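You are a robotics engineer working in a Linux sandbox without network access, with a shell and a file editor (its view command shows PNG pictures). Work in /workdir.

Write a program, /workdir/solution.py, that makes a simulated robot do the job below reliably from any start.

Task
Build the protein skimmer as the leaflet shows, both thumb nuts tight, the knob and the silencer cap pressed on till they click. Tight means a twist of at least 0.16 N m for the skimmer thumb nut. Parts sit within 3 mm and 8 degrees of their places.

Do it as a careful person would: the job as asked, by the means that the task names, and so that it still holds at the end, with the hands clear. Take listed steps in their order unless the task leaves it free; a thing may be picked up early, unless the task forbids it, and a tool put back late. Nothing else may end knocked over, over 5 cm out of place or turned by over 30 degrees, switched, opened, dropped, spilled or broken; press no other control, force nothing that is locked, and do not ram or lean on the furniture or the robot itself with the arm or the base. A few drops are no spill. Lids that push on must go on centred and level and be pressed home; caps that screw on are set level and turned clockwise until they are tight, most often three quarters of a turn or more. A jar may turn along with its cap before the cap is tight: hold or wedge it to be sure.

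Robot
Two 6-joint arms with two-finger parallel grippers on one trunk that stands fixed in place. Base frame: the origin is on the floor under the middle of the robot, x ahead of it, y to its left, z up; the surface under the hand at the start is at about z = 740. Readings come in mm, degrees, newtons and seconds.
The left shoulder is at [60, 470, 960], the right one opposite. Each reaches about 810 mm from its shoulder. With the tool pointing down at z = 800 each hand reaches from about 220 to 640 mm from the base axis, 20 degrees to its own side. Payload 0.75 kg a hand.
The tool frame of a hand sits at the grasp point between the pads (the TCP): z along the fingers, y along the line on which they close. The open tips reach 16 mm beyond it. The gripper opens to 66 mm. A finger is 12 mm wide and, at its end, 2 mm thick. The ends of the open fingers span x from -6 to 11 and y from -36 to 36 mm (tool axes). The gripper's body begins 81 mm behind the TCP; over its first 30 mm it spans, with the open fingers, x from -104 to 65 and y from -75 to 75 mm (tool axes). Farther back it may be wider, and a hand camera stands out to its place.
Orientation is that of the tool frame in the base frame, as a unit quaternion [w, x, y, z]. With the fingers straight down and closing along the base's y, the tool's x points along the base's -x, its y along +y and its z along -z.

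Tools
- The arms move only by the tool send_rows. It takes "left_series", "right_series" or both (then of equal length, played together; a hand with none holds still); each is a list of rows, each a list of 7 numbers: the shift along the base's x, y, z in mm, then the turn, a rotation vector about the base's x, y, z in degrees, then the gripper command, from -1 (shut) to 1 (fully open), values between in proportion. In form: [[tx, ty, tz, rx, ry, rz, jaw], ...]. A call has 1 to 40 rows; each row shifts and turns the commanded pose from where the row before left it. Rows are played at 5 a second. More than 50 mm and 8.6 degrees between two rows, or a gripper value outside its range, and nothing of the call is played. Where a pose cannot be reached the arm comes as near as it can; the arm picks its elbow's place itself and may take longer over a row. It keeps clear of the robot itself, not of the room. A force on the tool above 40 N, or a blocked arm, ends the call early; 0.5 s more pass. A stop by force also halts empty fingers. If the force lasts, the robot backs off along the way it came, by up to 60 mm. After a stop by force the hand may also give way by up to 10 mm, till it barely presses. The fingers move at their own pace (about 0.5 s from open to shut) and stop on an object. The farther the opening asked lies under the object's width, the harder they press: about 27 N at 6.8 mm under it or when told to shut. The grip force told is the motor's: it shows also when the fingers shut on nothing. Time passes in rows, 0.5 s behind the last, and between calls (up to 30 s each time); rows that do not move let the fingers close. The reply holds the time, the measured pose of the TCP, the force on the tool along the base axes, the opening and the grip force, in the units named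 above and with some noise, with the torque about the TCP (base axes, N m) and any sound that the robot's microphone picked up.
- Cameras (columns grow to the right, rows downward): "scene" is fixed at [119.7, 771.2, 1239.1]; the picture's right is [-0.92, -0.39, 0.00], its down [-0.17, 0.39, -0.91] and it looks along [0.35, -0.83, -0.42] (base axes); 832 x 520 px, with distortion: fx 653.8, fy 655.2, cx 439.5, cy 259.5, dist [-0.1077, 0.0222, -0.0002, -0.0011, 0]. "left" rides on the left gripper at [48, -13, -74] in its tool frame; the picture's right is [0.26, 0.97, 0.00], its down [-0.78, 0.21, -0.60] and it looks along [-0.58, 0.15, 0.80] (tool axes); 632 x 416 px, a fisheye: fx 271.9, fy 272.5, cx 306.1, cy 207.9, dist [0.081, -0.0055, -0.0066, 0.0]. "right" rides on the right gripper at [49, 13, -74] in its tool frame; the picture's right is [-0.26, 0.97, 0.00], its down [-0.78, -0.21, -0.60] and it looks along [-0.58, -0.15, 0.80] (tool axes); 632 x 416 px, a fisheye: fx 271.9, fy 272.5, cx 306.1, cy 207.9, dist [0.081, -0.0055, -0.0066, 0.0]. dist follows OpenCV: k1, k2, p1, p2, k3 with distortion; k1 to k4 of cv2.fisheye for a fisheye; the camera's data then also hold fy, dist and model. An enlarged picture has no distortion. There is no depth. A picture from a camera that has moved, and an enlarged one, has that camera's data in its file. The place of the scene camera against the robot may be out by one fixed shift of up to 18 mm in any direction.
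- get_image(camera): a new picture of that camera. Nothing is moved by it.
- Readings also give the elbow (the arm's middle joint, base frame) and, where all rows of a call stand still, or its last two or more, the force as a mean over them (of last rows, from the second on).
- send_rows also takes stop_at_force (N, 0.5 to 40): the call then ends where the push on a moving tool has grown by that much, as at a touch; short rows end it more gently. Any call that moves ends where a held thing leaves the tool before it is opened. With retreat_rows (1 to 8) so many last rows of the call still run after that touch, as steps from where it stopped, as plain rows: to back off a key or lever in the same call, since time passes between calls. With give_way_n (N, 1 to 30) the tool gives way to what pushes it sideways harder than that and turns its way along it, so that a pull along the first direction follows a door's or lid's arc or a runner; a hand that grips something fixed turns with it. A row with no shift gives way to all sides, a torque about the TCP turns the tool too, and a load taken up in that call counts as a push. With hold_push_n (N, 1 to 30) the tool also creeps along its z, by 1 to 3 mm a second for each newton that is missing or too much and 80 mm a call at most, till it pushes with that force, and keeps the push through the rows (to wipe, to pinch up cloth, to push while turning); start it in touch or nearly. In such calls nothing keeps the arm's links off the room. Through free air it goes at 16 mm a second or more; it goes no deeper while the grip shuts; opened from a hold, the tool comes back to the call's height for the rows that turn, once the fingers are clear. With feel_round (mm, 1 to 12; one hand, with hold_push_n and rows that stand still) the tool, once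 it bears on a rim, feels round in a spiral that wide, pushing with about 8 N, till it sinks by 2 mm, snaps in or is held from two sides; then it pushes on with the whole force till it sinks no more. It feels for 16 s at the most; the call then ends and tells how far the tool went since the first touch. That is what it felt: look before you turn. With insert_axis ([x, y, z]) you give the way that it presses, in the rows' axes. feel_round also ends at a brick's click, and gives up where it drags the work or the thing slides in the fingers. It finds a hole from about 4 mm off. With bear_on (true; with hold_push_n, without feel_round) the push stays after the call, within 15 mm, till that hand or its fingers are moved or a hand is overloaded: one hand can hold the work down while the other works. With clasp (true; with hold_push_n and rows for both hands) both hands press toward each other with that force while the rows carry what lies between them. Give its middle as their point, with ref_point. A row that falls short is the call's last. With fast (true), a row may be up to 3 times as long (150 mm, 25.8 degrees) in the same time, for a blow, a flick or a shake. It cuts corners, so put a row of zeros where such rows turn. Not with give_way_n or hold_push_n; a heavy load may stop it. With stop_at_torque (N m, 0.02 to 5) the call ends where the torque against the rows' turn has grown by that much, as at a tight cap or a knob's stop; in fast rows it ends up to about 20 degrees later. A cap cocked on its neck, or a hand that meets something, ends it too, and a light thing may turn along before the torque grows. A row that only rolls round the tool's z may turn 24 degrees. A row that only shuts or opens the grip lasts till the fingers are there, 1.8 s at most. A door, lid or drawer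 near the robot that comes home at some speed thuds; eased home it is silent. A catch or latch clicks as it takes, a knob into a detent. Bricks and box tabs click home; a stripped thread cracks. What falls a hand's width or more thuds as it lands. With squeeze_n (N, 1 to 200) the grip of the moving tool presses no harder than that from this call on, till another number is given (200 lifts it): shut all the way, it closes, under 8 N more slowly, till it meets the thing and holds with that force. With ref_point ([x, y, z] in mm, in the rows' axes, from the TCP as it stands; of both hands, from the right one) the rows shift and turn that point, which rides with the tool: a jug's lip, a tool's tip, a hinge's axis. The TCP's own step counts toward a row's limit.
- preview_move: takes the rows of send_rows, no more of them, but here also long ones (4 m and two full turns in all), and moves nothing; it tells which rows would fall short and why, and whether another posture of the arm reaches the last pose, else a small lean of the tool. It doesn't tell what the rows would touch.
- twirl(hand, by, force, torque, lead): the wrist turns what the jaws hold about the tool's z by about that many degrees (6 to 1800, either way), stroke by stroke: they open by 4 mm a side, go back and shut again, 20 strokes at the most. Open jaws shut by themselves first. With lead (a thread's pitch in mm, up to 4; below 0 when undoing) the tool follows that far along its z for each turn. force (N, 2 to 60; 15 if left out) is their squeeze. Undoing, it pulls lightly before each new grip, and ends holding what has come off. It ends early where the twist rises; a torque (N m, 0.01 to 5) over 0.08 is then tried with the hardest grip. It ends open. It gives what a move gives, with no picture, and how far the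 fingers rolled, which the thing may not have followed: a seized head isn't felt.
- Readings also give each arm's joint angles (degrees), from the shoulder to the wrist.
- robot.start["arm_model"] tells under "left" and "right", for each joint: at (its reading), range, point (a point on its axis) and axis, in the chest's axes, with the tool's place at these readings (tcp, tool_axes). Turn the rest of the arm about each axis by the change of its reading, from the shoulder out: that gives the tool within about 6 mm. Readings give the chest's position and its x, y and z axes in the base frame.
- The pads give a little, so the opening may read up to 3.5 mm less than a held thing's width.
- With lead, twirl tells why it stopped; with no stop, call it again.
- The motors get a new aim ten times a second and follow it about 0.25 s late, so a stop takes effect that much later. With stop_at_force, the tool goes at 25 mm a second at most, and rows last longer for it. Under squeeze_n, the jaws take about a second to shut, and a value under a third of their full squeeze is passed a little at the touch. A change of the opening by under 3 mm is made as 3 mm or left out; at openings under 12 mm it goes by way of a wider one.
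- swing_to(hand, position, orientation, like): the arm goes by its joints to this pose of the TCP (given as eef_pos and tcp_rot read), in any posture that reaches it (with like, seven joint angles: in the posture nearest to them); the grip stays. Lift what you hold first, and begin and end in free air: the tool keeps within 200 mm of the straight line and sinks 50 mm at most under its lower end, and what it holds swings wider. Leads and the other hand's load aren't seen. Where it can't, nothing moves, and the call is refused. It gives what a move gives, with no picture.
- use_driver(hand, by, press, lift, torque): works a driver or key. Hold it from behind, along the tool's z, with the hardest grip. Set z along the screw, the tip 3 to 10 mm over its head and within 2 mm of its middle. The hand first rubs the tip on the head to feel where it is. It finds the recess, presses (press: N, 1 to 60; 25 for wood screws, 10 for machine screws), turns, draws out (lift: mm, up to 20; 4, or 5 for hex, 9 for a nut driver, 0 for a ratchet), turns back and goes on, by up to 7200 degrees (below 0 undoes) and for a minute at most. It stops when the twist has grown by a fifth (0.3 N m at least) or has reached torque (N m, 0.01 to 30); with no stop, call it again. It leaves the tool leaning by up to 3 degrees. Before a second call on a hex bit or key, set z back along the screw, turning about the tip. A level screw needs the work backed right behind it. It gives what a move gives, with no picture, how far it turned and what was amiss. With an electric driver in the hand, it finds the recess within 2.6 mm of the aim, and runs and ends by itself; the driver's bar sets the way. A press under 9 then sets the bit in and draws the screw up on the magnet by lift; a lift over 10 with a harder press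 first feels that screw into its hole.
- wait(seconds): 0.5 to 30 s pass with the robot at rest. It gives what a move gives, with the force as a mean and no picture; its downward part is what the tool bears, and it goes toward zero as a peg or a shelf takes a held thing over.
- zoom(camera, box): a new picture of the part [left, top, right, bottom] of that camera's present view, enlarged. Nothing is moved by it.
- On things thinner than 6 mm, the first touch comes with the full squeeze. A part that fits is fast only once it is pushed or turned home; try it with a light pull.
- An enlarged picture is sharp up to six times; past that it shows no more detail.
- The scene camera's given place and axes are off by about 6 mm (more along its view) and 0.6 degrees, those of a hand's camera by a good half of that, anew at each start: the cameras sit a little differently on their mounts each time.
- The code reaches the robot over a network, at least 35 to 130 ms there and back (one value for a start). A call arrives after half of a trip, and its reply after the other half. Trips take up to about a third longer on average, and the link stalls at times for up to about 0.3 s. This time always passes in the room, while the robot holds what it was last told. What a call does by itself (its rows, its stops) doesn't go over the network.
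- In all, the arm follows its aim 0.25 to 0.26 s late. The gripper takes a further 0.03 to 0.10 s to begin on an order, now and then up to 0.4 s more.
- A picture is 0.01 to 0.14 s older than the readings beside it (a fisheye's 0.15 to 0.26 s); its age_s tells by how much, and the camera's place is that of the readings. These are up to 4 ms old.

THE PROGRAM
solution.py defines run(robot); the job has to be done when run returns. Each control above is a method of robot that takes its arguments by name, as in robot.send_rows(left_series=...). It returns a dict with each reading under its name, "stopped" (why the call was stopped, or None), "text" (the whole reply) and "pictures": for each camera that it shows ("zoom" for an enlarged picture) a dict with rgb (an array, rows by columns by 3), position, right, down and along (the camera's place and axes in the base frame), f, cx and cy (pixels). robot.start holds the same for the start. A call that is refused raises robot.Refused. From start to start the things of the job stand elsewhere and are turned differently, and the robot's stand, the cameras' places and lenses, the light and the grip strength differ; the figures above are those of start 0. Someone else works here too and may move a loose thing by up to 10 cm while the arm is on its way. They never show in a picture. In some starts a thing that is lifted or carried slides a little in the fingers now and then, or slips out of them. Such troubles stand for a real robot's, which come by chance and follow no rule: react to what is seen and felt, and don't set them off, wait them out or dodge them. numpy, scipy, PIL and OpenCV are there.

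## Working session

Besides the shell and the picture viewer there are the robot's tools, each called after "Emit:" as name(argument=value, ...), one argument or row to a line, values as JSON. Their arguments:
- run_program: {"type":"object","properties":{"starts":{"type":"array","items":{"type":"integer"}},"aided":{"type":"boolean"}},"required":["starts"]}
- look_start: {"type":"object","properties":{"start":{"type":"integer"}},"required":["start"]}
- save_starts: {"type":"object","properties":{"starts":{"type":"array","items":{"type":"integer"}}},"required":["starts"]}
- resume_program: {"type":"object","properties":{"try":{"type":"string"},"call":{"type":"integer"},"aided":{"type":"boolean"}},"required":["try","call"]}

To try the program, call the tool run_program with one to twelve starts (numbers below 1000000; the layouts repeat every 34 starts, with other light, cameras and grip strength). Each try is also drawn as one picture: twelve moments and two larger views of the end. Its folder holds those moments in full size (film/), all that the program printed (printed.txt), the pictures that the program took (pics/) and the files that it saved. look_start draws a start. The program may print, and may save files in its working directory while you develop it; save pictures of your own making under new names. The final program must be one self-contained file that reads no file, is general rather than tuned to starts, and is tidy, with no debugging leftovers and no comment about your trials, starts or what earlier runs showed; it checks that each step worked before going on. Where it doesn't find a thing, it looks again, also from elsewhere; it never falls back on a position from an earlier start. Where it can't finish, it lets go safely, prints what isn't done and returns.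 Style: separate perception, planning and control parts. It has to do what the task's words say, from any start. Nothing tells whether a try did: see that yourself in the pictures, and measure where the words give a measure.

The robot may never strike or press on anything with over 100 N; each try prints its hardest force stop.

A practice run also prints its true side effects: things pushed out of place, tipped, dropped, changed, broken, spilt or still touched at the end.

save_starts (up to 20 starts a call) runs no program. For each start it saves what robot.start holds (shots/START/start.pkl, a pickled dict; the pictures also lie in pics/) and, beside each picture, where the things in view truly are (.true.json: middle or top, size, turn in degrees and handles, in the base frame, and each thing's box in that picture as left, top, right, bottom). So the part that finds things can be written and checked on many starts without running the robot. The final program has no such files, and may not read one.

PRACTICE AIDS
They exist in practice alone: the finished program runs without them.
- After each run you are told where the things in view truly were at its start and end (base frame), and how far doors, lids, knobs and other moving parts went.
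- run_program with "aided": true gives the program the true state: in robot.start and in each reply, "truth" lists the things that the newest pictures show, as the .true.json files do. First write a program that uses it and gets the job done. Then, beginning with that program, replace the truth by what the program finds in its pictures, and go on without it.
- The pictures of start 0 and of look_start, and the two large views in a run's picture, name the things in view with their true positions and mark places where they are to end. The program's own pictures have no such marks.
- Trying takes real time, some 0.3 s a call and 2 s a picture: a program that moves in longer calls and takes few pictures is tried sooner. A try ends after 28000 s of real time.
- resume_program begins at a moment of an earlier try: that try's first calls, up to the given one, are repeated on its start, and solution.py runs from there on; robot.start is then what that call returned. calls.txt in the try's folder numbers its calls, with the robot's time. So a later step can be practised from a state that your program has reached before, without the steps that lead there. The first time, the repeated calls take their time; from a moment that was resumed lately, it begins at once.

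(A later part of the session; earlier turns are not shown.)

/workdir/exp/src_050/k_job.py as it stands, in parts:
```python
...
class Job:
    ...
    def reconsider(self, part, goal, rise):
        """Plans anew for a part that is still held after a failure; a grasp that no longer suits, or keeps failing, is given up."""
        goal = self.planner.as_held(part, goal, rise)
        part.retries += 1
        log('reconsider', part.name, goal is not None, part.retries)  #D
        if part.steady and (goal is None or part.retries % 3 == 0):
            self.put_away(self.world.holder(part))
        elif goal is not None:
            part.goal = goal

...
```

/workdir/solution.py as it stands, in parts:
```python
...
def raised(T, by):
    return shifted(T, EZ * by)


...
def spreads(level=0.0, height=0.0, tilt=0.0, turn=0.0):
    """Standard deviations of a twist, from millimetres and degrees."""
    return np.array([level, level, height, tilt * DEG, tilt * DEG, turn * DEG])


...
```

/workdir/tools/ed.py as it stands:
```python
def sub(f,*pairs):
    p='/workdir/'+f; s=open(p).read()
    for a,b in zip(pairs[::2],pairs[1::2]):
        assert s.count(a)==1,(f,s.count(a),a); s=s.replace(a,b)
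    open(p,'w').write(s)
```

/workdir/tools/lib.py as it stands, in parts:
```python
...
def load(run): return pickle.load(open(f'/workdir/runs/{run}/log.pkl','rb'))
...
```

```bash
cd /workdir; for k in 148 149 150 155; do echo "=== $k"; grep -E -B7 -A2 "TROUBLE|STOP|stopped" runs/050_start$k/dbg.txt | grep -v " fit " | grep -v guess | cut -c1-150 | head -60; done
```

```text
=== 148
245 323| FITTED pump [-0.6  -0.4   0.22] tilt 0.3 True
245 323| CHECKPOINT 2 bubble plate
245 323| pick bubble plate left lean 0 cost 0.1
248 331| TROUBLE the bubble plate is not where it was
--
492 726|   nut [-66.12 -10.22 135.82] [371.     0.12] -118.3 [0.1  0.11 0.11 0.08 0.1  0.14 0.09]
499 741|   width 23.0
500 747|    TEXT send_rows stopped in row 16 (left hand): the torque grew by the amount asked; the commanded pose is now the measured one
--
642 985|   nut [ 65.78 -10.02 136.48] [367.31  -0.98] -118.8 [0.11 0.11 0.08 0.09 0.15 0.12 0.06]
647 998|   width 23.6
648 1012|    TEXT send_rows stopped in row 39 (right hand): the torque grew by the amount asked; the commanded pose is now the measured one
--
670 1036| CHECKPOINT 7 air pipe
670 1036| pick air pipe right lean 28 cost 1.4
684 1054|   at [-0.99 -0.7  -3.85 -0.39  0.31  0.22]
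684 1054| TROUBLE the fingers met something at the air pipe
--
1095 1540|   sink 0.0 [ 0.86 -1.02 48.97] [ 1.5 -3.7  7.6]
1096 1541|   sink 0.0 [-0.13 -0.65 48.76] [  9.  -13.8   7.3]
1097 1542|   sink 5.0 [-0.02  0.19 48.5 ] [-7.8 10.8  3.4]
1098 1543|   sink 10.0 [-1.36  1.63 48.8 ] [-1.2  3.6  5.9]
1099 1545|   sink 15.0 [ 0.01 -0.09 48.41] [-6.4  9.2 14.9]
1100 1546|   sink 20.0 [-1.34  1.54 48.42] [ 3.6 -5.7 15.1]
1101 1547|   sink 25.0 [-0.2   0.13 48.  ] [-2.4  5.2 26.1]
1102 1549|    TEXT send_rows stopped in row 3 (left hand): the force on the tool passed its limit at 40 N (the readings are from after the stop); the 
1103 1550|   in push: stopped
--
1210 1684|   sink 0.0 [ 0.17 -0.22  1.34] [  9.1 -15.9   4. ]
1211 1685|   sink 0.0 [-0.13 -1.07  1.1 ] [  6.9 -11.6   9.8]
1212 1687|   sink 5.0 [-0.08 -0.23  0.54] [ 4.  -8.3 10. ]
1213 1688|   sink 10.0 [-0.01 -0.2   0.14] [ 1.7 -1.5 11. ]
1214 1689|   sink 15.0 [ 0.09  0.41 -0.26] [ 5.9 -9.5 20.6]
1215 1690|   sink 20.0 [ 0.05  0.43 -0.24] [ 1.4  0.8 20.8]
1216 1691|   sink 25.0 [-0.36  1.07 -0.07] [-4.5 10.5 19.1]
1217 1693|    TEXT send_rows stopped in row 5 (left hand): the force on the tool passed its limit at 40 N (the readings are from after the stop); the 
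1218 1694|   in push: stopped
=== 149
292 385| FITTED bubble plate [0.31 0.14 0.36] tilt 0.8 True
292 385| CHECKPOINT 3 body tube
292 385| pick body tube right lean 7 cost 0.1
298 398|   at [ 0.11  0.02 -0.68 -0.01 -0.07  0.13]
299 399|   width 56.3
300 402|    TEXT send_rows stopped in row 4 (right hand): the held thing left the tool; the commanded pose is now the measured one
301 402| TROUBLE stopped in row 4 (right hand): the held thing left the tool; the commanded pose is now the measured one
--
513 758|   nut [-65.49 -10.36 136.57] [337.44  18.55] -90.4 [0.08 0.12 0.1  0.08 0.05 0.07 0.12]
517 771|   width 23.7
518 778|    TEXT send_rows stopped in row 14 (left hand): the torque grew by the amount asked; the commanded pose is now the measured one
--
648 1033|   nut [ 65.8  -10.06 136.2 ] [335.29  17.41] -90.5 [0.08 0.14 0.12 0.09 0.14 0.12 0.13]
652 1046|   width 23.7
653 1056|    TEXT send_rows stopped in row 24 (right hand): the torque grew by the amount asked; the commanded pose is now the measured one
--
934 1390| PUSHED knob [ 0.22 -0.13  0.98] tilt 0.3 True to 0.9
934 1390| CHECKPOINT 11 foam
934 1390| pick foam right lean 39 cost 4.3
940 1403|   anchored [-0.65 -0.06 -3.54  0.1   0.44 -0.05]
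946 1408| TROUBLE the right hand met something
=== 150
490 716|   nut [-65.92 -10.02 135.97] [358.61  -1.62] -60.4 [0.08 0.16 0.15 0.13 0.1  0.11 0.11]
495 730|   width 23.8
496 736|    TEXT send_rows stopped in row 22 (left hand): the torque grew by the amount asked; the commanded pose is now the measured one
--
633 987|   nut [ 66.17  -9.97 136.  ] [357.08  -5.41] -62.8 [0.1  0.07 0.09 0.14 0.12 0.16 0.09]
639 1001|   width 23.6
640 1010|    TEXT send_rows stopped in row 23 (right hand): the torque grew by the amount asked; the commanded pose is now the measured one
--
1120 1587|   sink 15.0 [-0.87 -0.85 25.73] [-4.8 -7.5 13.5]
1126 1591| TROUBLE the collection cup is not seen where it should be
--
1209 1697|   sink 0.0 [-0.36 -0.24  0.46] [ -8.2 -12.9  -4.1]
1210 1698|   sink 5.0 [-0.16 -0.25  0.12] [ -6.5 -11.    2.6]
1211 1700|   sink 10.0 [ 0.06 -0.24  0.12] [-4.1 -5.9 10.1]
1212 1701|   sink 15.0 [-0.02 -0.56  0.16] [ 2.2  1.9 18.1]
1213 1702|   sink 20.0 [ 0.04 -0.49  0.02] [ 2.1  2.9 23.5]
1214 1703|   sink 25.0 [ 0.03 -0.68 -0.01] [ 2.7  3.7 27.2]
1215 1705|   sink 30.0 [ 0.14 -0.76 -0.28] [-2.6 -8.3 25.4]
1216 1706|    TEXT send_rows stopped in row 4 (right hand): the force on the tool passed its limit at 40 N (the readings are from after the stop); the
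1217 1707|   in push: stopped
=== 155
468 697|   nut [-65.41 -10.29 136.13] [337.15   0.33] -89.9 [0.06 0.12 0.1  0.15 0.09 0.17 0.13]
472 710|   width 23.8
473 716|    TEXT send_rows stopped in row 13 (left hand): the torque grew by the amount asked; the commanded pose is now the measured one
--
601 961|   nut [ 65.95  -9.74 136.12] [335.74  -0.5 ] -90.8 [0.11 0.1  0.08 0.1  0.1  0.1  0.11]
605 974|   width 23.1
606 984|    TEXT send_rows stopped in row 26 (right hand): the torque grew by the amount asked; the commanded pose is now the measured one
--
696 1088|   anchored [-0.32 -1.38 -7.18  0.    0.2  -0.1 ]
699 1091| TROUBLE the left hand met something
```

```bash
cd /workdir; cat src/j_work.py | grep -v '#D$'
```

```text
# ======================================================================
# Control: taking parts, fitting them and pressing them home
# ======================================================================

HOVER, PECKS = 14.0, 14
STROKE, TIGHT = 156 * DEG, 0.18


def misfit(part, goal):
    """How far a part is from a pose: sideways and upward in mm, and its tilt in degrees."""
    offset = apply(inv(goal), part.T[:3, 3])
    turn = 0 if part.round else abs(wrap(yaw_of(part.T) - yaw_of(goal)))
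    return norm(offset[:2]) + 50 * turn, offset[2], angle_between(part.T[:3, 2], goal[:3, 2]) / DEG


def lodged(part, seat, step):
    """Whether a part lies so deep all round that it must be in its last gate."""
    level, height, tilt = misfit(part, seat)
    return level < 6 and -5 < height + part.radius * math.sin(tilt * DEG) < step.gates[-1] - FINISHES[step.finish].hold


def grips(arm, thing):
    """Whether the fingers stand as far apart as they do on a part."""
    width = GRIPS[thing.kind].width
    return max(width - (12 if thing.kind == "foam" else 4.5), 1.5) < arm.width < width + 1.5


def round_about(T):
    """Poses that the tool passes when it rolls once round."""
    return [spun(T, angle) for angle in SPINS[::9]]


def turn_path(arm, centre, angle):
    """Joint angles that take the tool clockwise round an upright axis."""
    axis, angles = pose(centre), np.linspace(0, angle, int(angle / (8 * DEG)) + 2)[1:]
    path = [arm.solve(spun(axis, -a) @ inv(axis) @ arm.T, limits=False) for a in angles]
    if any(q is None for q in path):
        raise Trouble(f"the {arm.side} arm cannot reach round the nut")
    return path


def tool_for(thing, T, up=0.0):
    """Where the tool must be for the part that it holds to stand at a pose."""
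    return raised(T, up) @ inv(thing.frame.local)


class Insertion:
    """A held part finds its way through the gates of its seat."""

    def __init__(self, world, step):
        self.world, self.step, self.finish = world, step, FINISHES[step.finish]
        self.part, self.host = world.things[step.part], world.things[step.host]
        self.arm = world.holder(self.part)
        self.spin = self.part.round * (yaw_of(self.part.goal) - yaw_of(self.host.T))
        self.cameras = [world.eyes[self.arm]]

    @property
    def seat(self):
        return self.host.T @ pose(self.step.seat, rot_z(self.spin))

    def tool(self, up, aside=(0, 0)):
        return tool_for(self.part, self.seat @ pose([*aside, up]))

    def poses(self):
        """Poses of the tool for which the other arm must leave room."""
        if self.step.finish == "screw":
            return round_about(self.tool(0))
        return [self.tool(self.step.gates[0] - 3 if self.step.finish == "slip on" else 0)]

    def offset(self):
        return apply(inv(self.seat), self.part.T[:3, 3])

    def measure(self, gate, slip):
        self.world.slipped(self.arm, self.part, slip)
        self.world.jostle(self.host, 1)
        self.world.measure(self.cameras, self.part, self.host, apply(self.seat, gate * EZ))

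    def peck(self, gate, aside):
        """Comes down on the opening once; gives where the part landed."""
        arm, seal = self.arm, self.step.finish == "slip on"
        arm.move(self.tool(gate + 4, aside), 4)
        arm.settle(self.tool(gate + 2.5, aside), 0.8, 2, 3)
        arm.move(self.tool(gate - 1.5, aside), 1.3)
        landed = self.offset()[:2]
        for push in (1, 3 if seal else 6):
            if (seal or self.offset()[2] > gate - self.finish.depth) and norm(self.offset()[:2] - aside) < 2:
                arm.move(self.tool(self.offset()[2] - 2, aside), 1.0, push=push)
        return landed

    def inside(self, gate, landed, count):
        """Whether the part is in a gate after so many pecks; it is measured if it has sunk, and now and then besides."""
        if self.offset()[2] < gate - self.finish.depth or count % 2:
            self.measure(gate, 0.8)
        level, height, tilt = misfit(self.part, self.seat)
        return level < self.finish.leeway and tilt < 1.2 * self.finish.leeway + 1 and height < gate - self.finish.depth

    def reach(self):
        return self.finish.leeway - 0.3

    def enter(self, gate):
        """Pecks where the opening most likely is, till the part is in it."""
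        places = lattice(*[np.arange(-3, 3.1, 0.25)] * 2)
        places = places[np.linalg.norm(places, axis=1) < self.reach()]
        belief, drift = np.exp(-(places ** 2).sum(1) / 1.3), np.zeros(2)
        for count in range(PECKS):
            aside = places[belief.argmax()] - drift
            landed = self.peck(gate, aside)
            if self.inside(gate, landed, count):
                return
            if self.offset()[2] > gate - self.finish.depth:
                belief *= 1 - 0.8 * np.exp(-((places - landed) ** 2).sum(1) / 1.3)
            drift += (np.clip(landed - aside, -2, 2) - drift) / min(count + 2, 4)
        raise Trouble(f"the {self.part.name} does not go in")


class InsertionOnLooseTube(Insertion):
    """A loose tube tilts under a seal that rests on its rim, so only pictures tell whether the two are in line."""

    def reach(self):
        return 0.1

    def inside(self, gate, landed, count):
        tube, upright = self.host.frame, self.host.frame.local[:3, :3]
        if norm(landed) > 1.3 + 0.07 * count and count % 3 < 2:
            return False
        self.world.estimate.loosen(tube, spreads(tilt=0.7))
        self.measure(gate, 0.8)
        level, height, tilt = misfit(self.part, self.seat)
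        self.world.estimate.put(tube, tube.parent, pose(tube.local[:3, 3], upright), spreads(0.25, 0.15, 0.15, 0))
        return level < 0.75 + 0.05 * count and height < gate + 0.3 and tilt < 4 + 0.3 * count


def insertion(world, step):
    return (InsertionOnLooseTube if step.loose_host else Insertion)(world, step)


class Hands:
    def __init__(self, world, planner):
        self.world, self.planner, self.estimate = world, planner, world.estimate

    def go(self, arm, q):
        """Goes to a posture, if there is a free way."""
        stations = None if q is None else self.planner.way(arm, q)
        if stations is not None:
            arm.swing(*stations)
        return stations is not None

    def go_home(self, arm):
        """Sends an arm home, after the other one if that bars its way."""
        other = self.world.other(arm)
        if not (self.go(arm, home_posture(arm)) or self.go(other, home_posture(other)) and self.go(arm, home_posture(arm))):
            raise Trouble(f"the {arm.side} arm finds no free way back")

    def travel(self, arm, T, *later):
        """Goes to a pose, first sending the other arm home if it is in the way there or at some later poses."""
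        q = arm.solve(T, limits=False)
        if q is None or np.any(np.abs(q) > JOINT_ENDS):
            raise Trouble(f"the {arm.side} arm cannot reach there")
        if self.planner.crowded(arm, [T, *later]) or not self.go(arm, q):
            self.go_home(self.world.other(arm))
            if not self.go(arm, q):
                raise Trouble(f"the {arm.side} arm finds no free way")

    def watch(self, arm, point, radius, *poses):
        """The cameras for work at a point, after the free hand has gone where it sees that point."""
        other = self.world.other(arm)
        postures = [q for q in (arm.angles, *(arm.solve(T, limits=False) for T in poses)) if q is not None]
        other.opening = Arm.OPEN
        for q in self.planner.viewpoints(other, point, postures, hidden_by=arm.bodies(arm.angles, arm.width), radius=radius)[:3]:
            if self.go(other, q):
                return [self.world.eyes[arm], self.world.eyes[other]]
        if not self.go(other, home_posture(other)) and self.planner.crowded(arm, poses):
            raise Trouble(f"the {other.side} arm is in the way")
        return [self.world.eyes[arm]]

    def back_off(self, arm):
        """Lifts a hand, with what it holds, straight up till it is above all that stands near."""
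        held = self.world.held_by(arm)
        arm.relax()
        if not held and arm.width > arm.opening + 2:
            arm.grip(min(arm.width + 10, Arm.OPEN))
        lowest = min([apply(arm.T, PADS)] + [thing.T[:3, 3] for thing in held], key=lambda point: point[2])
        near = Obstacles.of_things(self.planner.standing()).near(lowest, 45).points
        rise = max(near[:, 2].max(initial=TABLE_Z + 40) + 20 - lowest[2], 10)
        arm.follow(climb(arm.angles, forward(arm.angles)[2, 3] + rise, 8))

    def pick(self, thing, carry):
        arm, grip = carry.arm, GRIPS[thing.kind]
        self.reach(arm, thing, carry.grasp, open_width(thing))
        self.take_hold(arm, thing, carry.goal)
        arm.move(raised(arm.T, grip.lift), 7)

    def take_hold(self, arm, thing, goal):
        self.close_on(arm, thing)
        thing.goal = goal
        self.estimate.attach(thing.frame, arm.tool)
        self.estimate.loosen(thing.frame, spreads(0.8, 0.5, 1.5, 1.5), arm.T @ pose(PADS))
        arm.load = GRIPS[thing.kind].weight

    def close_on(self, arm, thing):
        arm.squeeze(GRIPS[thing.kind].force)
        if not grips(arm, thing):
            arm.grip(min(max(open_width(thing), arm.width + 10), Arm.OPEN))
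            raise Trouble(f"the {thing.name} is not between the fingers")

    def reach(self, arm, thing, G, opening):
        """Makes sure from above that a part is where it should be, and lowers the fingers to a pose in its axes."""
        above = approach_height(thing, thing.T, G)
        arm.opening = max(opening, 45)
        self.travel(arm, over_grasp(thing.T, G, above), thing.T @ G)
        self.world.jostle(thing, 5)
        if not self.world.look(self.world.eyes[arm], thing):
            raise Trouble(f"the {thing.name} is not where it was")
        arm.opening = opening
        arm.move(over_grasp(thing.T, G, above - 17), 6)
        arm.settle(over_grasp(thing.T, G, above - 17), 1.5, 3)
        arm.move(thing.T @ G, 8)
        arm.settle(thing.T @ G, 0.7, 0.4 if GRIPS[thing.kind].wall else 0.8)
        if norm(twist_between(thing.T @ G, arm.T)[:3]) > 3:
            raise Trouble(f"the fingers met something at the {thing.name}")

    def feel_held(self, arm, thing, slip):
        self.world.slipped(arm, thing, slip)
        if not grips(arm, thing):
            raise Trouble(f"the {thing.name} has left the fingers")

    def measure_held(self, arm, thing, slip):
        self.feel_held(arm, thing, slip)
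        if not self.world.look(self.world.eyes[arm], thing, least=0.2 if thing.glassy else 0.3):
            raise Trouble(f"the {thing.name} is not seen in the fingers")

    def set_down(self, thing, by_feel=False):
        """Stands the held part on the table; if the base has swung in the fingers, the table lays it flat again."""
        arm, goal = self.world.holder(thing), thing.goal
        check = self.feel_held if by_feel or thing.kind == "base" else self.measure_held
        check(arm, thing, 1)
        self.travel(arm, tool_for(thing, goal, 25), tool_for(thing, goal))
        check(arm, thing, 1.5)
        arm.move(tool_for(thing, goal, 4), 8)
        arm.move(tool_for(thing, goal, -1), 2)
        self.release(arm, thing)
        tilt, yaw = round(tilt_of(goal) / DEG), math.atan2(thing.T[1, 2], thing.T[0, 2])
        rest = resting(thing.kind, tilt, thing.T[:2, 3], yaw if 0 < tilt < 180 else yaw_of(thing.T))
        self.estimate.put(thing.frame, None, rest, thing.standing_spread(3, rest))
        if not self.world.look(self.world.eyes[arm], thing):
            raise Trouble(f"the {thing.name} does not stand where it was set down")

    def release(self, arm, thing, onto=None):
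        """Opens the fingers, and rises straight over where they held a part."""
        if arm.push > 3 or arm.load:
            arm.load = 0.0
            arm.relax()
        self.estimate.attach(thing.frame, onto and onto.frame)
        clear = raised(arm.T, max(approach_height(thing, thing.T, inv(thing.T) @ arm.T), 25))
        arm.grip(open_width(thing))
        arm.move(clear, 8)

    def fit(self, step):
        """Brings the held part to its seat, and lets go of it there."""
        way_in = insertion(self.world, step)
        arm, part, host, tool, first = way_in.arm, way_in.part, way_in.host, way_in.tool, step.gates[0]
        self.measure_held(arm, part, 1)
        self.travel(arm, tool(first + HOVER))
        way_in.cameras = self.watch(arm, apply(way_in.seat, first * EZ), part.radius, *way_in.poses())
        self.world.jostle(host, 3)
        clicks = self.world.clicks()
        try:
            for gate in step.gates:
                self.sink(arm, tool(gate + HOVER), 0, 10, near=5)
                way_in.measure(gate, 1.5 if gate == first else 0.5)
                way_in.enter(gate)
            if step.finish == "screw":
                self.stroke(arm, part.T[:3, 3])
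            elif step.finish != "slip on":
                self.sink(arm, tool(0), 0 if part.kind == "foam" else 5, 25 if step.finish == "press" else 15)
        except Trouble:
            if not lodged(part, way_in.seat, step):
                raise
        part.secured = step.finish == "set" or (step.finish == "click" and self.world.clicks() > clicks)
        self.leave(arm, step, way_in.cameras)

    def put_in_line(self, step, height):
        """A part that was pushed stands in line with its seat, however the push has bent the arm."""
        part, host = self.world.things[step.part], self.world.things[step.host]
        seat = pose(step.seat, rot_z(yaw_of(part.T) - yaw_of(host.T)))
        self.estimate.put(part.frame, host.frame, raised(seat, height), spreads(0.5, 1.5, min(2, 60 / part.height), 0))

    def leave(self, arm, step, cameras):
        """Lets go of a part at its seat, and measures how it has come to rest."""
        part, host = self.world.things[step.part], self.world.things[step.host]
        self.release(arm, part, host)
        part.pushes = 0
        if step.finish == "slip on":
            self.estimate.put(part.frame, host.frame, raised(pose(step.seat), step.gates[0] - 2), spreads(0.7, 2, 5, 0))
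        elif step.finish == "press":
            self.put_in_line(step, misfit(part, host.T @ pose(step.seat))[1])
        self.world.jostle(part, 6)
        self.world.measure(cameras, part, host, apply(host.T, step.seat))

    def straighten(self, step):
        """Takes hold of a seal that hangs askew on the rim and turns it level there; gives whether a hand could."""
        part, host = self.world.things[step.part], self.world.things[step.host]
        rim = raised(host.T @ pose(step.seat), step.gates[0] + (1 if step.loose_host else -1.5))
        level = pose(rim[:3, 3], turn_onto(part.T[:3, 2], rim[:3, 2]) @ part.T[:3, :3])
        _, arm, G, level = self.planner.levelling(part, level)
        if arm is None:
            return False
        on_host = inv(host.T) @ level
        self.travel(arm, over_grasp(part.T, G, approach_height(part, part.T, G)), part.T @ G, level @ G)
        cameras = self.watch(arm, part.T[:3, 3], part.radius, part.T @ G, level @ G, raised(level @ G, 25))
        self.reach(arm, part, G, open_width(part))
        self.take_hold(arm, part, host.T @ on_host)
        pulled = shifted(part.goal, 1.5 * unit((apply(arm.T, PADS) - part.T[:3, 3]) * [1, 1, 0]))
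        start, twist = part.T, twist_between(part.T, pulled)
        poses = [tool_for(part, nudged(start, twist * share)) for share in np.linspace(0, 1, 9)]
        arm.follow([q for A, B in zip(poses, poses[1:]) for q in arm.straight(A, B, 3)])
        way_in = insertion(self.world, step)
        way_in.cameras = cameras
        way_in.measure(step.gates[0], 2)
        if step.loose_host or norm(way_in.offset()[:2]) > 1.7:
            way_in.enter(step.gates[0])
        else:
            arm.move(raised(poses[-1], -1), 1.0, push=2)
        self.leave(arm, step, cameras)
        return True

    def sink(self, arm, T, least, most, near=0.7):
        """Goes down to a pose, pushing harder while it is held back, and ends with the least force or with a click."""
        push, stride, drift, clicks = 0.0, 6.0, np.zeros(2), self.world.clicks()
        for _ in range(40):
            left = arm.T[2, 3] - T[2, 3]
            if self.world.clicks() > clicks or push > most or (left < near + arm.push / 15 and arm.push >= least) or left < -3:
                break
            step = np.clip(left, 0.8, stride)
            arm.move(shifted(T, [*-drift, left - step]), min(2.6, step / 2), push=push)
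            drift = np.clip(0.8 * drift + 0.4 * (arm.T - T)[:2, 3], -1.5, 1.5)
            if left < 1.5 or arm.T[2, 3] - T[2, 3] > left - 0.5 * step:
                push, stride = push + 5, 2.0
            else:
                stride = min(2 * stride, 4 if push else 10)
        if arm.push:
            arm.relax()

    def push(self, step):
        """Pushes a part down to its seat with the fingertips."""
        part, host = self.world.things[step.part], self.world.things[step.host]
        seat = pose(step.seat, rot_z(yaw_of(part.T) - yaw_of(host.T)))
        _, arm, G, _ = self.planner.push(part, host.T @ seat)
        if arm is None:
            raise Trouble(f"no hand can push the {part.name}")
        proud = misfit(part, host.T @ seat)[1]
        arm.opening, top = ledge(part)
        self.travel(arm, raised(host.T @ seat @ G, proud + 22), host.T @ seat @ G)
        cameras = self.watch(arm, part.T[:3, 3], part.radius, host.T @ seat @ G)
        arm.move(raised(host.T @ seat @ G, proud + 5), 6)
        self.world.measure(cameras, part, host, part.T[:3, 3])
        astray = apply(part.T, top * EZ) - apply(host.T @ seat, top * EZ)
        aim = shifted(host.T @ seat @ G, np.clip(astray * [1, 1, 0] * (1 + part.pushes % 3) / 2, -1.5, 1.5))
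        arm.settle(raised(aim, proud + 2.5), 0.4, 1)
        clicks, (least, most) = self.world.clicks(), FINISHES[step.finish].forces
        try:
            self.sink(arm, aim, min(least + 5 * part.pushes, most), most)
        except Stopped:
            arm.relax()
        pushed_to = (arm.T @ inv(G))[2, 3] - (host.T @ seat)[2, 3]
        part.secured |= self.world.clicks() > clicks if step.finish == "click" else abs(pushed_to) < 3
        part.pushes += 1
        self.put_in_line(step, pushed_to)
        arm.move(raised(host.T @ seat @ G, proud + 24), 8)
        self.world.jostle(part, 5)
        self.world.measure(cameras, part, host, part.T[:3, 3])

    def stroke(self, arm, stud):
        """Turns a held nut clockwise as far as the wrist goes; gives False if a rising twist stopped it."""
        try:
            arm.follow(turn_path(arm, stud, max(STROKE - arm.angles[5], 0)), push=2, stop_at_torque=0.14)
        except Stopped:
            return False
        return True

    def screw(self, step):
        """Runs a nut down its stud, stroke by stroke, and twists it tight."""
        nut, base = self.world.things[step.part], self.world.things[step.host]

        def first_grasp(arm):
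            return pose(nut.T[:3, 3]) @ grasp(nut, arm.azimuth(nut.T[:3, 3]) + STROKE, 0)

        def grip_anew():
            """Lets go, measures the nut and takes it with the wrist turned back; gives its height over the seat."""
            arm.grip(open_width(nut))
            arm.relax()
            self.estimate.loosen(nut.frame, spreads(0, 1))
            self.world.jostle(base, 10)
            self.world.measure(cameras, nut, base, nut.T[:3, 3])
            arm.swing(arm.solve(first_grasp(arm), limits=False))
            arm.settle(first_grasp(arm), 0.7, 0.8)
            self.close_on(arm, nut)
            return misfit(nut, base.T @ pose(step.seat))[1]

        arm = min(self.world.arms, key=lambda arm: posture_cost(arm.solve(raised(first_grasp(arm), 30))))
        arm.opening = open_width(nut)
        self.travel(arm, raised(first_grasp(arm), 30), *round_about(first_grasp(arm)))
        cameras = self.watch(arm, nut.T[:3, 3], nut.radius, *round_about(first_grasp(arm)))
        arm.follow(turn_path(arm, nut.T[:3, 3], 30 * DEG))
        idle = [arm.torque[2]]
        self.reach(arm, nut, inv(nut.T) @ first_grasp(arm), open_width(nut))
        self.close_on(arm, nut)
        for _ in range(12):
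            free = self.stroke(arm, nut.T[:3, 3])
            idle += [arm.torque[2]] * free
            if grip_anew() < 2 and not free:
                twists = []
                while len(twists) < 4 and sum(twist > TIGHT for twist in twists) < 2:
                    arm.follow(turn_path(arm, nut.T[:3, 3], 15 * DEG), push=3)
                    twists.append(arm.torque[2] - np.median(idle))
                nut.secured = max(twists) > TIGHT
            if nut.secured:
                break
        self.release(arm, nut, base)
        self.world.jostle(base, 10)
        self.world.measure(cameras, nut, base, nut.T[:3, 3])
```

```bash
cd /workdir; cat src/g_arm.py | grep -v '#D$' | sed -n 30,190p; awk '$1>=934 && $1<=950' runs/050_start149/dbg.txt | cut -c1-170 | head -20; awk '$1>=690 && $1<=702' runs/050_start155/dbg.txt | cut -c1-170 | head
```

```text
        self.shoulder = Frame(estimate, None, pose(self.origin + 4 * EX), spreads(3, 1.5, 0.3, 0.3))
        self.joints = Joints(estimate, self.shoulder)
        self.tool = Frame(estimate, self.joints, np.eye(4), self.PLAY)
        self.opening, self.push, self.load, self.extra_sag = self.OPEN, 0.0, 0.0, np.zeros(6)
        self.clicks, self.most_squeeze = 0, FULL_SQUEEZE
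        self.take(robot.start)
        self.last_aim, self.command, self.unsettled = self.joints.read, forward(self.joints.read), False

    @property
    def T(self):
        return self.tool.T

    @property
    def angles(self):
        return self.joints.angles

    def bodies(self, q, width=OPEN, with_camera=True):
        """The solids of the hand and the links at some joint angles, with their poses; no width leaves out the fingers."""
        joints = apply(self.shoulder.T, chain(q)[0])
        hand = HAND_BODY + hand_camera(self.sign) * with_camera + ([] if width is None else fingers(width))
        links = [(ARM_LINK, pose(a, turn_onto(EZ, unit(b - a)))) for a, b in zip(joints[1:3], joints[2:4])]
        return [(hand, self.pose_at(q)), *links]

    def take(self, reply):
        """Notes the readings of a reply."""
        self.text, self.stopped = reply["text"], reply["stopped"]
        self.clicks += any(sound in (reply.get("heard") or "") for sound in ("snap", "click"))
        self.width = reply[f"{self.side}_grip_width"]
        self.force = np.array(reply[f"{self.side}_force"])
        self.torque = np.array(reply[f"{self.side}_ft_torque"])
        q = np.radians(np.delete(reply[f"{self.side}_joint angles"], 2))
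        q[[0, 3, 5]] *= -self.sign
        self.read_pose = pose(reply[f"{self.side}_eef_pos"], from_quaternion(reply[f"{self.side}_tcp_rot"]))
        self.take_pose(self.read_pose, q)

    def take_pose(self, T, q):
        """Sharpens joint angles by a read pose of the tool."""
        weights = 1 / spreads(0.07, 0.07, 0.04, 0.04)
        A = np.vstack([jacobian(q) * weights[:, None], np.eye(6) / (0.035 * DEG)])
        b = np.concatenate([twist_between(forward(q), shifted(T, -self.origin)) * weights, np.zeros(6)])
        q = q + np.linalg.lstsq(A, b, rcond=None)[0]
        self.estimate.fade(self.tool, 0.96 * math.exp(-norm(q - self.joints.read) / 0.3), self.PLAY)
        self.joints.read = q
        self.joints.correct()

    def solve(self, T, limits=True):
        """The true joint angles for a true pose of the tool, or None."""
        return inverse(inv(self.shoulder.T) @ T @ inv(self.tool.local), limits)

    def pose_at(self, q):
        return self.shoulder.T @ forward(q) @ self.tool.local

    def azimuth(self, point):
        return math.atan2(point[1] - self.origin[1], point[0] - self.origin[0])

    def sag(self, q):
        by_load = -self.load * jacobian(q)[2] / self.STIFFNESS
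        return np.radians([0, 0.17, 0.16, 1.0, 0.5, 0]) * weight_torques(q) + by_load + self.extra_sag

    def friction(self, q):
        return np.radians([0.26, 0.11 * max(weight_torques(q)[1], 4), 0.48, 0.17, 0.12, 0.18])

    def aim(self, q, coming_from):
        """What the motors must be told so that the joints come to rest at true angles."""
        return q - self.joints.offsets - self.sag(q) + self.friction(q) * np.tanh((q - coming_from) / (0.02 * DEG))

    def send(self, aims, **options):
        """Plays motor aims as rows, rounded as the robot rounds them, adding rows where aims lie too far apart."""
        rows, jaw = [], float(np.clip(2 * self.opening / self.OPEN - 1, -1, 1))
        for aim in aims:
            target = forward(aim)
            step = twist_between(self.command, target)
            for left in range(int(max(norm(step[:3]) / 49, norm(step[3:]) / (8.5 * DEG))) + 1, 0, -1):
                row = twist_between(self.command, target) / left / spreads(1, 1, 1, 1)
                row = [*row[:3].round(1).tolist(), *row[3:].round(2).tolist()]
                self.command = nudged(self.command, row * spreads(1, 1, 1, 1))
                rows.append([*row, jaw])
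        self.last_aim, self.unsettled = aims[-1], True
        for first in range(0, len(rows), 40):
            self.take(self.robot.send_rows(**{f"{self.side}_series": rows[first:first + 40]}, **options))
            if self.stopped or "out of reach" in self.text:
                why = self.stopped or f"the {self.side} arm fell short"
                self.anchor()
                raise Stopped(why)

    def anchor(self):
        """Tells the arm outright to stay where it is, so that the pose that rows count from is known."""
        self.last_aim, self.push, self.unsettled = self.aim(self.angles, self.angles), 0.0, True
        self.command = forward(self.last_aim)
        self.take(self.robot.swing_to(hand=self.side, position=(self.command[:3, 3] + self.origin).tolist(),
                                      orientation=[float(v) for v in to_quaternion(self.command[:3, :3])]))

    def follow(self, path, push=0.0, **options):
        """Goes through true joint angles, one to a row; to push down, each joint is bent as far as that force bends it."""
        pushes = np.linspace(self.push, push, len(path) + 1)[1:]
        self.push = push
        self.send([self.aim(q, before) - force * jacobian(q)[2] / self.STIFFNESS
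                   for before, q, force in zip([self.angles, *path], path, pushes)], **options)

    def swing(self, *stations):
        """Goes through joint angles by the joints, easing into the last; a heavy load goes at half the pace."""
        path, stride = [], spreads(42, 42, 7.6, 7.6) / (2 if self.load > 2 else 1)
        for a, b in zip([self.angles, *stations], stations):
            for count in range(int(np.abs(b - a).max() / (9 * DEG)) + 1, 80):
                poses = [forward(a + (b - a) * k / count) for k in range(count + 1)]
                steps = np.array([twist_between(A, B) for A, B in zip(poses, poses[1:])]) / stride
                if np.linalg.norm(steps.reshape(-1, 3), axis=1).max() < 1:
                    break
            path += [a + (b - a) * (k + 1) / count for k in range(count)]
        before = [self.angles, *path][-2]
        self.extra_sag = 0.5 * self.extra_sag
        self.follow(path[:-1] + [before + (path[-1] - before) * share for share in (0.65, 0.93, 1)])

    def straight(self, start, end, step):
        """Joint angles along a straight line between two poses of the tool."""
        twist = twist_between(start, end)
        count = int(max(norm(twist[:3]) / step, norm(twist[3:]) / (7 * DEG))) + 1
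        path = [self.solve(nudged(start, twist * (k + 1) / count), limits=False) for k in range(count)]
        if any(q is None for q in path):
            raise Trouble(f"the {self.side} arm cannot reach along its way")
        return path

    def move(self, T, step=15.0, **options):
        self.follow(self.straight(self.T, T, step), **options)

    def settle(self, T, level=0.5, height=1.0, tries=9):
        """Corrects the tool's place until the readings put it at a pose."""
        for count in range(tries):
            miss = twist_between(self.T, T)
            if max(norm(miss[:2]) / level, abs(miss[2]) / height) < 1 + 0.12 * count:
                return
            if count == 1 and norm(miss[:3]) > 2.5:
                self.anchor()
            self.move(T)
            if count > 1 and min(norm(miss[:3]), norm(twist_between(self.T, T)[:3])) > 5:
                self.relax()
                raise Trouble(f"the {self.side} hand met something")
            error = np.clip(self.angles - self.solve(T, limits=False), -DEG, DEG)
            self.extra_sag = 0.95 * self.extra_sag + (0.2 + 0.25 * np.abs(error) / DEG) * error

    def grip(self, opening, **options):
        """Opens or shuts the fingers while the arm stays; a soft part that gives way may end the first calls early."""
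        self.opening = opening
        for _ in range(3):
            with contextlib.suppress(Stopped):
                return self.send([self.last_aim], **options)
        return self.send([self.last_aim], **options)

    def squeeze(self, force):
        """Shuts the fingers with at most some force."""
        self.grip(0, **({} if force == self.most_squeeze else {"squeeze_n": force}))
        self.most_squeeze = force

    def relax(self):
        """Takes the strain out of the joints where they are."""
        self.follow([self.angles] * 2)
934 1390|    fit right cone plate q0.92 n232 [ 0.3 -0.2 -0.3 -0.   0.   0. ]
934 1390|    fit right outlet pipe q0.00 n0 [0. 0. 0. 0. 0. 0.]
934 1390|    fit right knob q0.60 n358 [ 0.4  0.8  0.2  0.6 -0.  -0. ]
934 1390| PUSHED knob [ 0.22 -0.13  0.98] tilt 0.3 True to 0.9
934 1390| CHECKPOINT 11 foam
934 1390| pick foam right lean 39 cost 4.3
937 1400|    fit right foam q0.92 n450 [-1.3  0.1  0.1  0.   0.  -0. ]
940 1403|   anchored [-0.65 -0.06 -3.54  0.1   0.44 -0.05]
946 1408| TROUBLE the right hand met something
692 1086|    fit right base q0.50 n450 [ 0.6 -0.2 -0.1 -0.  -0.1  0. ]
693 1086|    fit right cone plate q0.50 n450 [ 0.1 -0.5  0.3  0.  -0.1  0. ]
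693 1086|    fit right air pipe q0.79 n176 [ 0.1 -0.   0.8  0.   0.1 -0. ]
694 1086|    fit left cone plate q0.98 n174 [ 0.1 -0.1  0.1  0.  -0.   0.1]
694 1086|    fit left base q0.69 n97 [ 0.1  0.1  0.1  0.1  0.  -0. ]
694 1086|    fit left air pipe q0.35 n131 [ 0.2 -0.1  1.7  0.1  0.1 -0. ]
696 1088|   anchored [-0.32 -1.38 -7.18  0.    0.2  -0.1 ]
699 1091| TROUBLE the left hand met something
```

```bash
cd /workdir; python3 - <<'E'
import sys; sys.path.insert(0,'tools')
from lib import *
for run,a,b,s in (('050_start155',688,700,'left'),('050_start149',936,947,'right')):
    for e in load(run):
        if a<=e['n']<=b and e['call']!='zoom':
            r=e['rep']; kw=e.get('kw') or e.get('args') or {}
            rows=kw.get(s+'_series')
            print(e['n'],e['call'],len(rows) if rows else '',np.round(np.sum(rows,0)[:6],1) if rows else '',r[s+'_eef_pos'],r[s+'_force'],r[s+'_joint angles'])
E
awk '$1>=676 && $1<=696' runs/050_start155/dbg.txt | grep -v " fit " | cut -c1-150
```

```text
688 send_rows 11 [ 106.8 -149.2  -15.3   32.1   17.9   11.1] [372.4, 39.1, 929.0] [-8.4, 11.5, -2.0] [54.9, 38.3, 0.0, 57.5, -2.2, 84.0, 4.5]
689 send_rows   [372.4, 38.6, 929.1] [-6.1, 9.7, -2.2] [54.9, 38.3, 0.0, 57.3, -2.2, 84.0, 4.5]
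690 send_rows 3 [ -1.6   2.  -22.1   0.4   0.7  -0.3] [372.2, 38.8, 917.0] [4.4, -4.5, 11.4] [54.9, 38.6, 0.0, 59.2, -2.2, 81.8, 4.5]
691 wait   [372.3, 38.8, 917.0] [3.7, -3.6, 11.5] [54.9, 38.5, 0.0, 59.3, -2.2, 81.8, 4.5]
695 send_rows 1 [-0.9 -1.7 -2.4  0.   0.   0. ] [372.5, 38.7, 917.0] [-6.5, 12.8, 8.2] [54.9, 38.6, 0.0, 59.2, -2.2, 81.8, 4.6]
696 swing_to   [372.6, 38.8, 917.1] [-0.9, 0.9, 0.4] [54.9, 38.6, 0.0, 59.2, -2.2, 81.8, 4.6]
697 send_rows 1 [ -4.   -1.4 -18.2   1.    1.1  -0.6] [373.1, 38.0, 917.1] [2.1, -1.2, 15.7] [54.9, 38.5, 0.0, 59.3, -2.3, 81.4, 4.6]
698 send_rows 1 [ 0.   0.  -2.4  0.1  0.2  0. ] [373.2, 37.9, 917.1] [0.1, 2.4, 16.9] [54.9, 38.5, 0.0, 59.3, -2.3, 81.4, 4.5]
699 send_rows 2 [ 4.5  0.4 18.3 -1.2 -1.4  0.4] [373.6, 38.0, 917.2] [2.0, -1.3, 2.3] [54.8, 38.5, 0.0, 59.3, -2.3, 81.3, 4.4]
700 send_rows 2 [ 0.5  0.1  0.1 -0.1 -0.  -0.1] [373.6, 38.0, 917.3] [0.0, 1.8, 1.3] [54.8, 38.5, 0.0, 59.3, -2.3, 81.3, 4.4]
936 wait   [625.2, -46.0, 802.3] [0.2, -0.7, 3.1] [37.9, 63.6, 0.0, 42.0, -6.2, 36.8, 10.2]
938 send_rows 3 [ -2.8   3.7 -15.6   0.2  -0.    0.5] [623.2, -45.2, 785.1] [-6.9, -5.6, 3.6] [38.0, 65.2, 0.0, 42.1, -5.7, 35.4, 10.1]
939 send_rows 1 [ 4.1  2.9 25.9  1.  -1.8  0.1] [624.6, -43.5, 792.2] [17.9, 12.9, -4.7] [38.1, 64.5, 0.0, 42.3, -6.2, 34.9, 10.2]
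940 swing_to   [624.0, -42.4, 793.3] [-11.2, -8.1, 0.4] [38.2, 64.5, 0.0, 42.0, -6.0, 35.4, 10.1]
941 send_rows 1 [ -2.5  -5.1 -20.4  -0.8   1.6  -0.2] [623.6, -43.9, 785.9] [-1.5, -2.0, 2.7] [37.9, 65.0, 0.0, 42.4, -5.1, 34.7, 9.4]
942 send_rows 2 [ 0.   7.2 -5.3  0.5 -0.9  0.3] [624.7, -44.7, 774.3] [-13.5, -11.9, 4.5] [38.0, 66.5, 0.0, 41.6, -6.3, 34.1, 10.4]
943 send_rows 1 [ 1.3  1.7 20.1  0.8 -0.9  0.2] [624.6, -42.9, 777.0] [16.6, 14.5, -5.1] [38.0, 66.3, 0.0, 41.7, -5.7, 33.7, 10.1]
944 send_rows 1 [ -4.7  -5.1 -27.2  -1.8   1.7   0. ] [621.3, -46.1, 768.5] [-14.1, -11.4, 3.3] [38.0, 66.8, 0.0, 41.8, -5.8, 34.6, 9.9]
945 send_rows 1 [ 8.7  7.3 36.2  2.7 -2.6 -0.3] [625.7, -41.3, 780.6] [-0.1, 1.6, -4.9] [38.0, 66.2, 0.0, 41.4, -5.5, 33.8, 10.0]
946 send_rows 2 [ -0.7  -3.1 -12.   -0.6   0.7  -0. ] [626.5, -40.5, 782.6] [10.6, 9.5, -2.8] [38.0, 66.1, 0.0, 41.4, -5.4, 33.3, 10.0]
947 send_rows   [626.5, -40.5, 782.7] [10.8, 7.7, -2.5] [38.0, 66.1, 0.0, 41.4, -5.4, 33.3, 10.0]
676 1063|   sink 15.0 [-0.18 -0.6   7.2 ] [-0.1  2.1 17.8]
677 1064|   sink 20.0 [-0.55 -1.32  5.45] [ 4.4 10.1 22.3]
678 1065|   sink 20.0 [-0.78 -1.09  4.38] [ 2.4  6.4 24.1]
679 1066|   sink 25.0 [ -3.07  -5.91 -11.28] [ 3.9  7.3 19.6]
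686 1071| FITTED air pipe [-0.31 -0.05 -5.35] tilt 0.6 False
686 1071| push air pipe left lean 0
696 1088|   anchored [-0.32 -1.38 -7.18  0.    0.2  -0.1 ]
```

```bash
cd /workdir; python3 - <<'E'
import sys; sys.path.insert(0,'tools')
from ed import sub
sub('src/j_work.py','''        """A part that was pushed stands in line with its seat, however the push has bent the arm."""''',
'''        """A part that was pushed stands in line with its seat and not below it, however the push has bent the arm."""''',
'raised(seat, height), spreads(0.5, 1.5','raised(seat, max(height, 0)), spreads(0.5, 1.5')
sub('src/k_job.py','"""Plans anew for a part that is still held after a failure; a grasp that no longer suits, or keeps failing, is given up."""',
'"""Plans anew for a part that is still held after a failure; a grasp that is unfit, or keeps failing, is given up."""')
E
grep -n "pushed_to" src/j_work.py | cut -c1-170; sh tools/final.sh; awk 'length>130' solution.py | cut -c1-160; sh tools/mk.sh exp/full.py; grep -h "PUSHED" runs/050_*/dbg.txt | awk '{print $4,$5,$NF}' | sort | awk '$NF<-1.5 || $NF>2.5' | head -20
```

```text
385:        pushed_to = (arm.T @ inv(G))[2, 3] - (host.T @ seat)[2, 3]
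386:        part.secured |= self.world.clicks() > clicks if step.finish == "click" else abs(pushed_to) < 3
388:        self.put_in_line(step, pushed_to)
392:        log('PUSHED', part.name, apply(inv(host.T @ seat), part.T[:3, 3]), 'tilt %.1f' % misfit(part, host.T @ seat)[2], part.secured, 'to %.1f' % pushed_to)  #D
cup lid 4.0
large seal 9.2
outlet pipe 2.7
small seal 48.6
```

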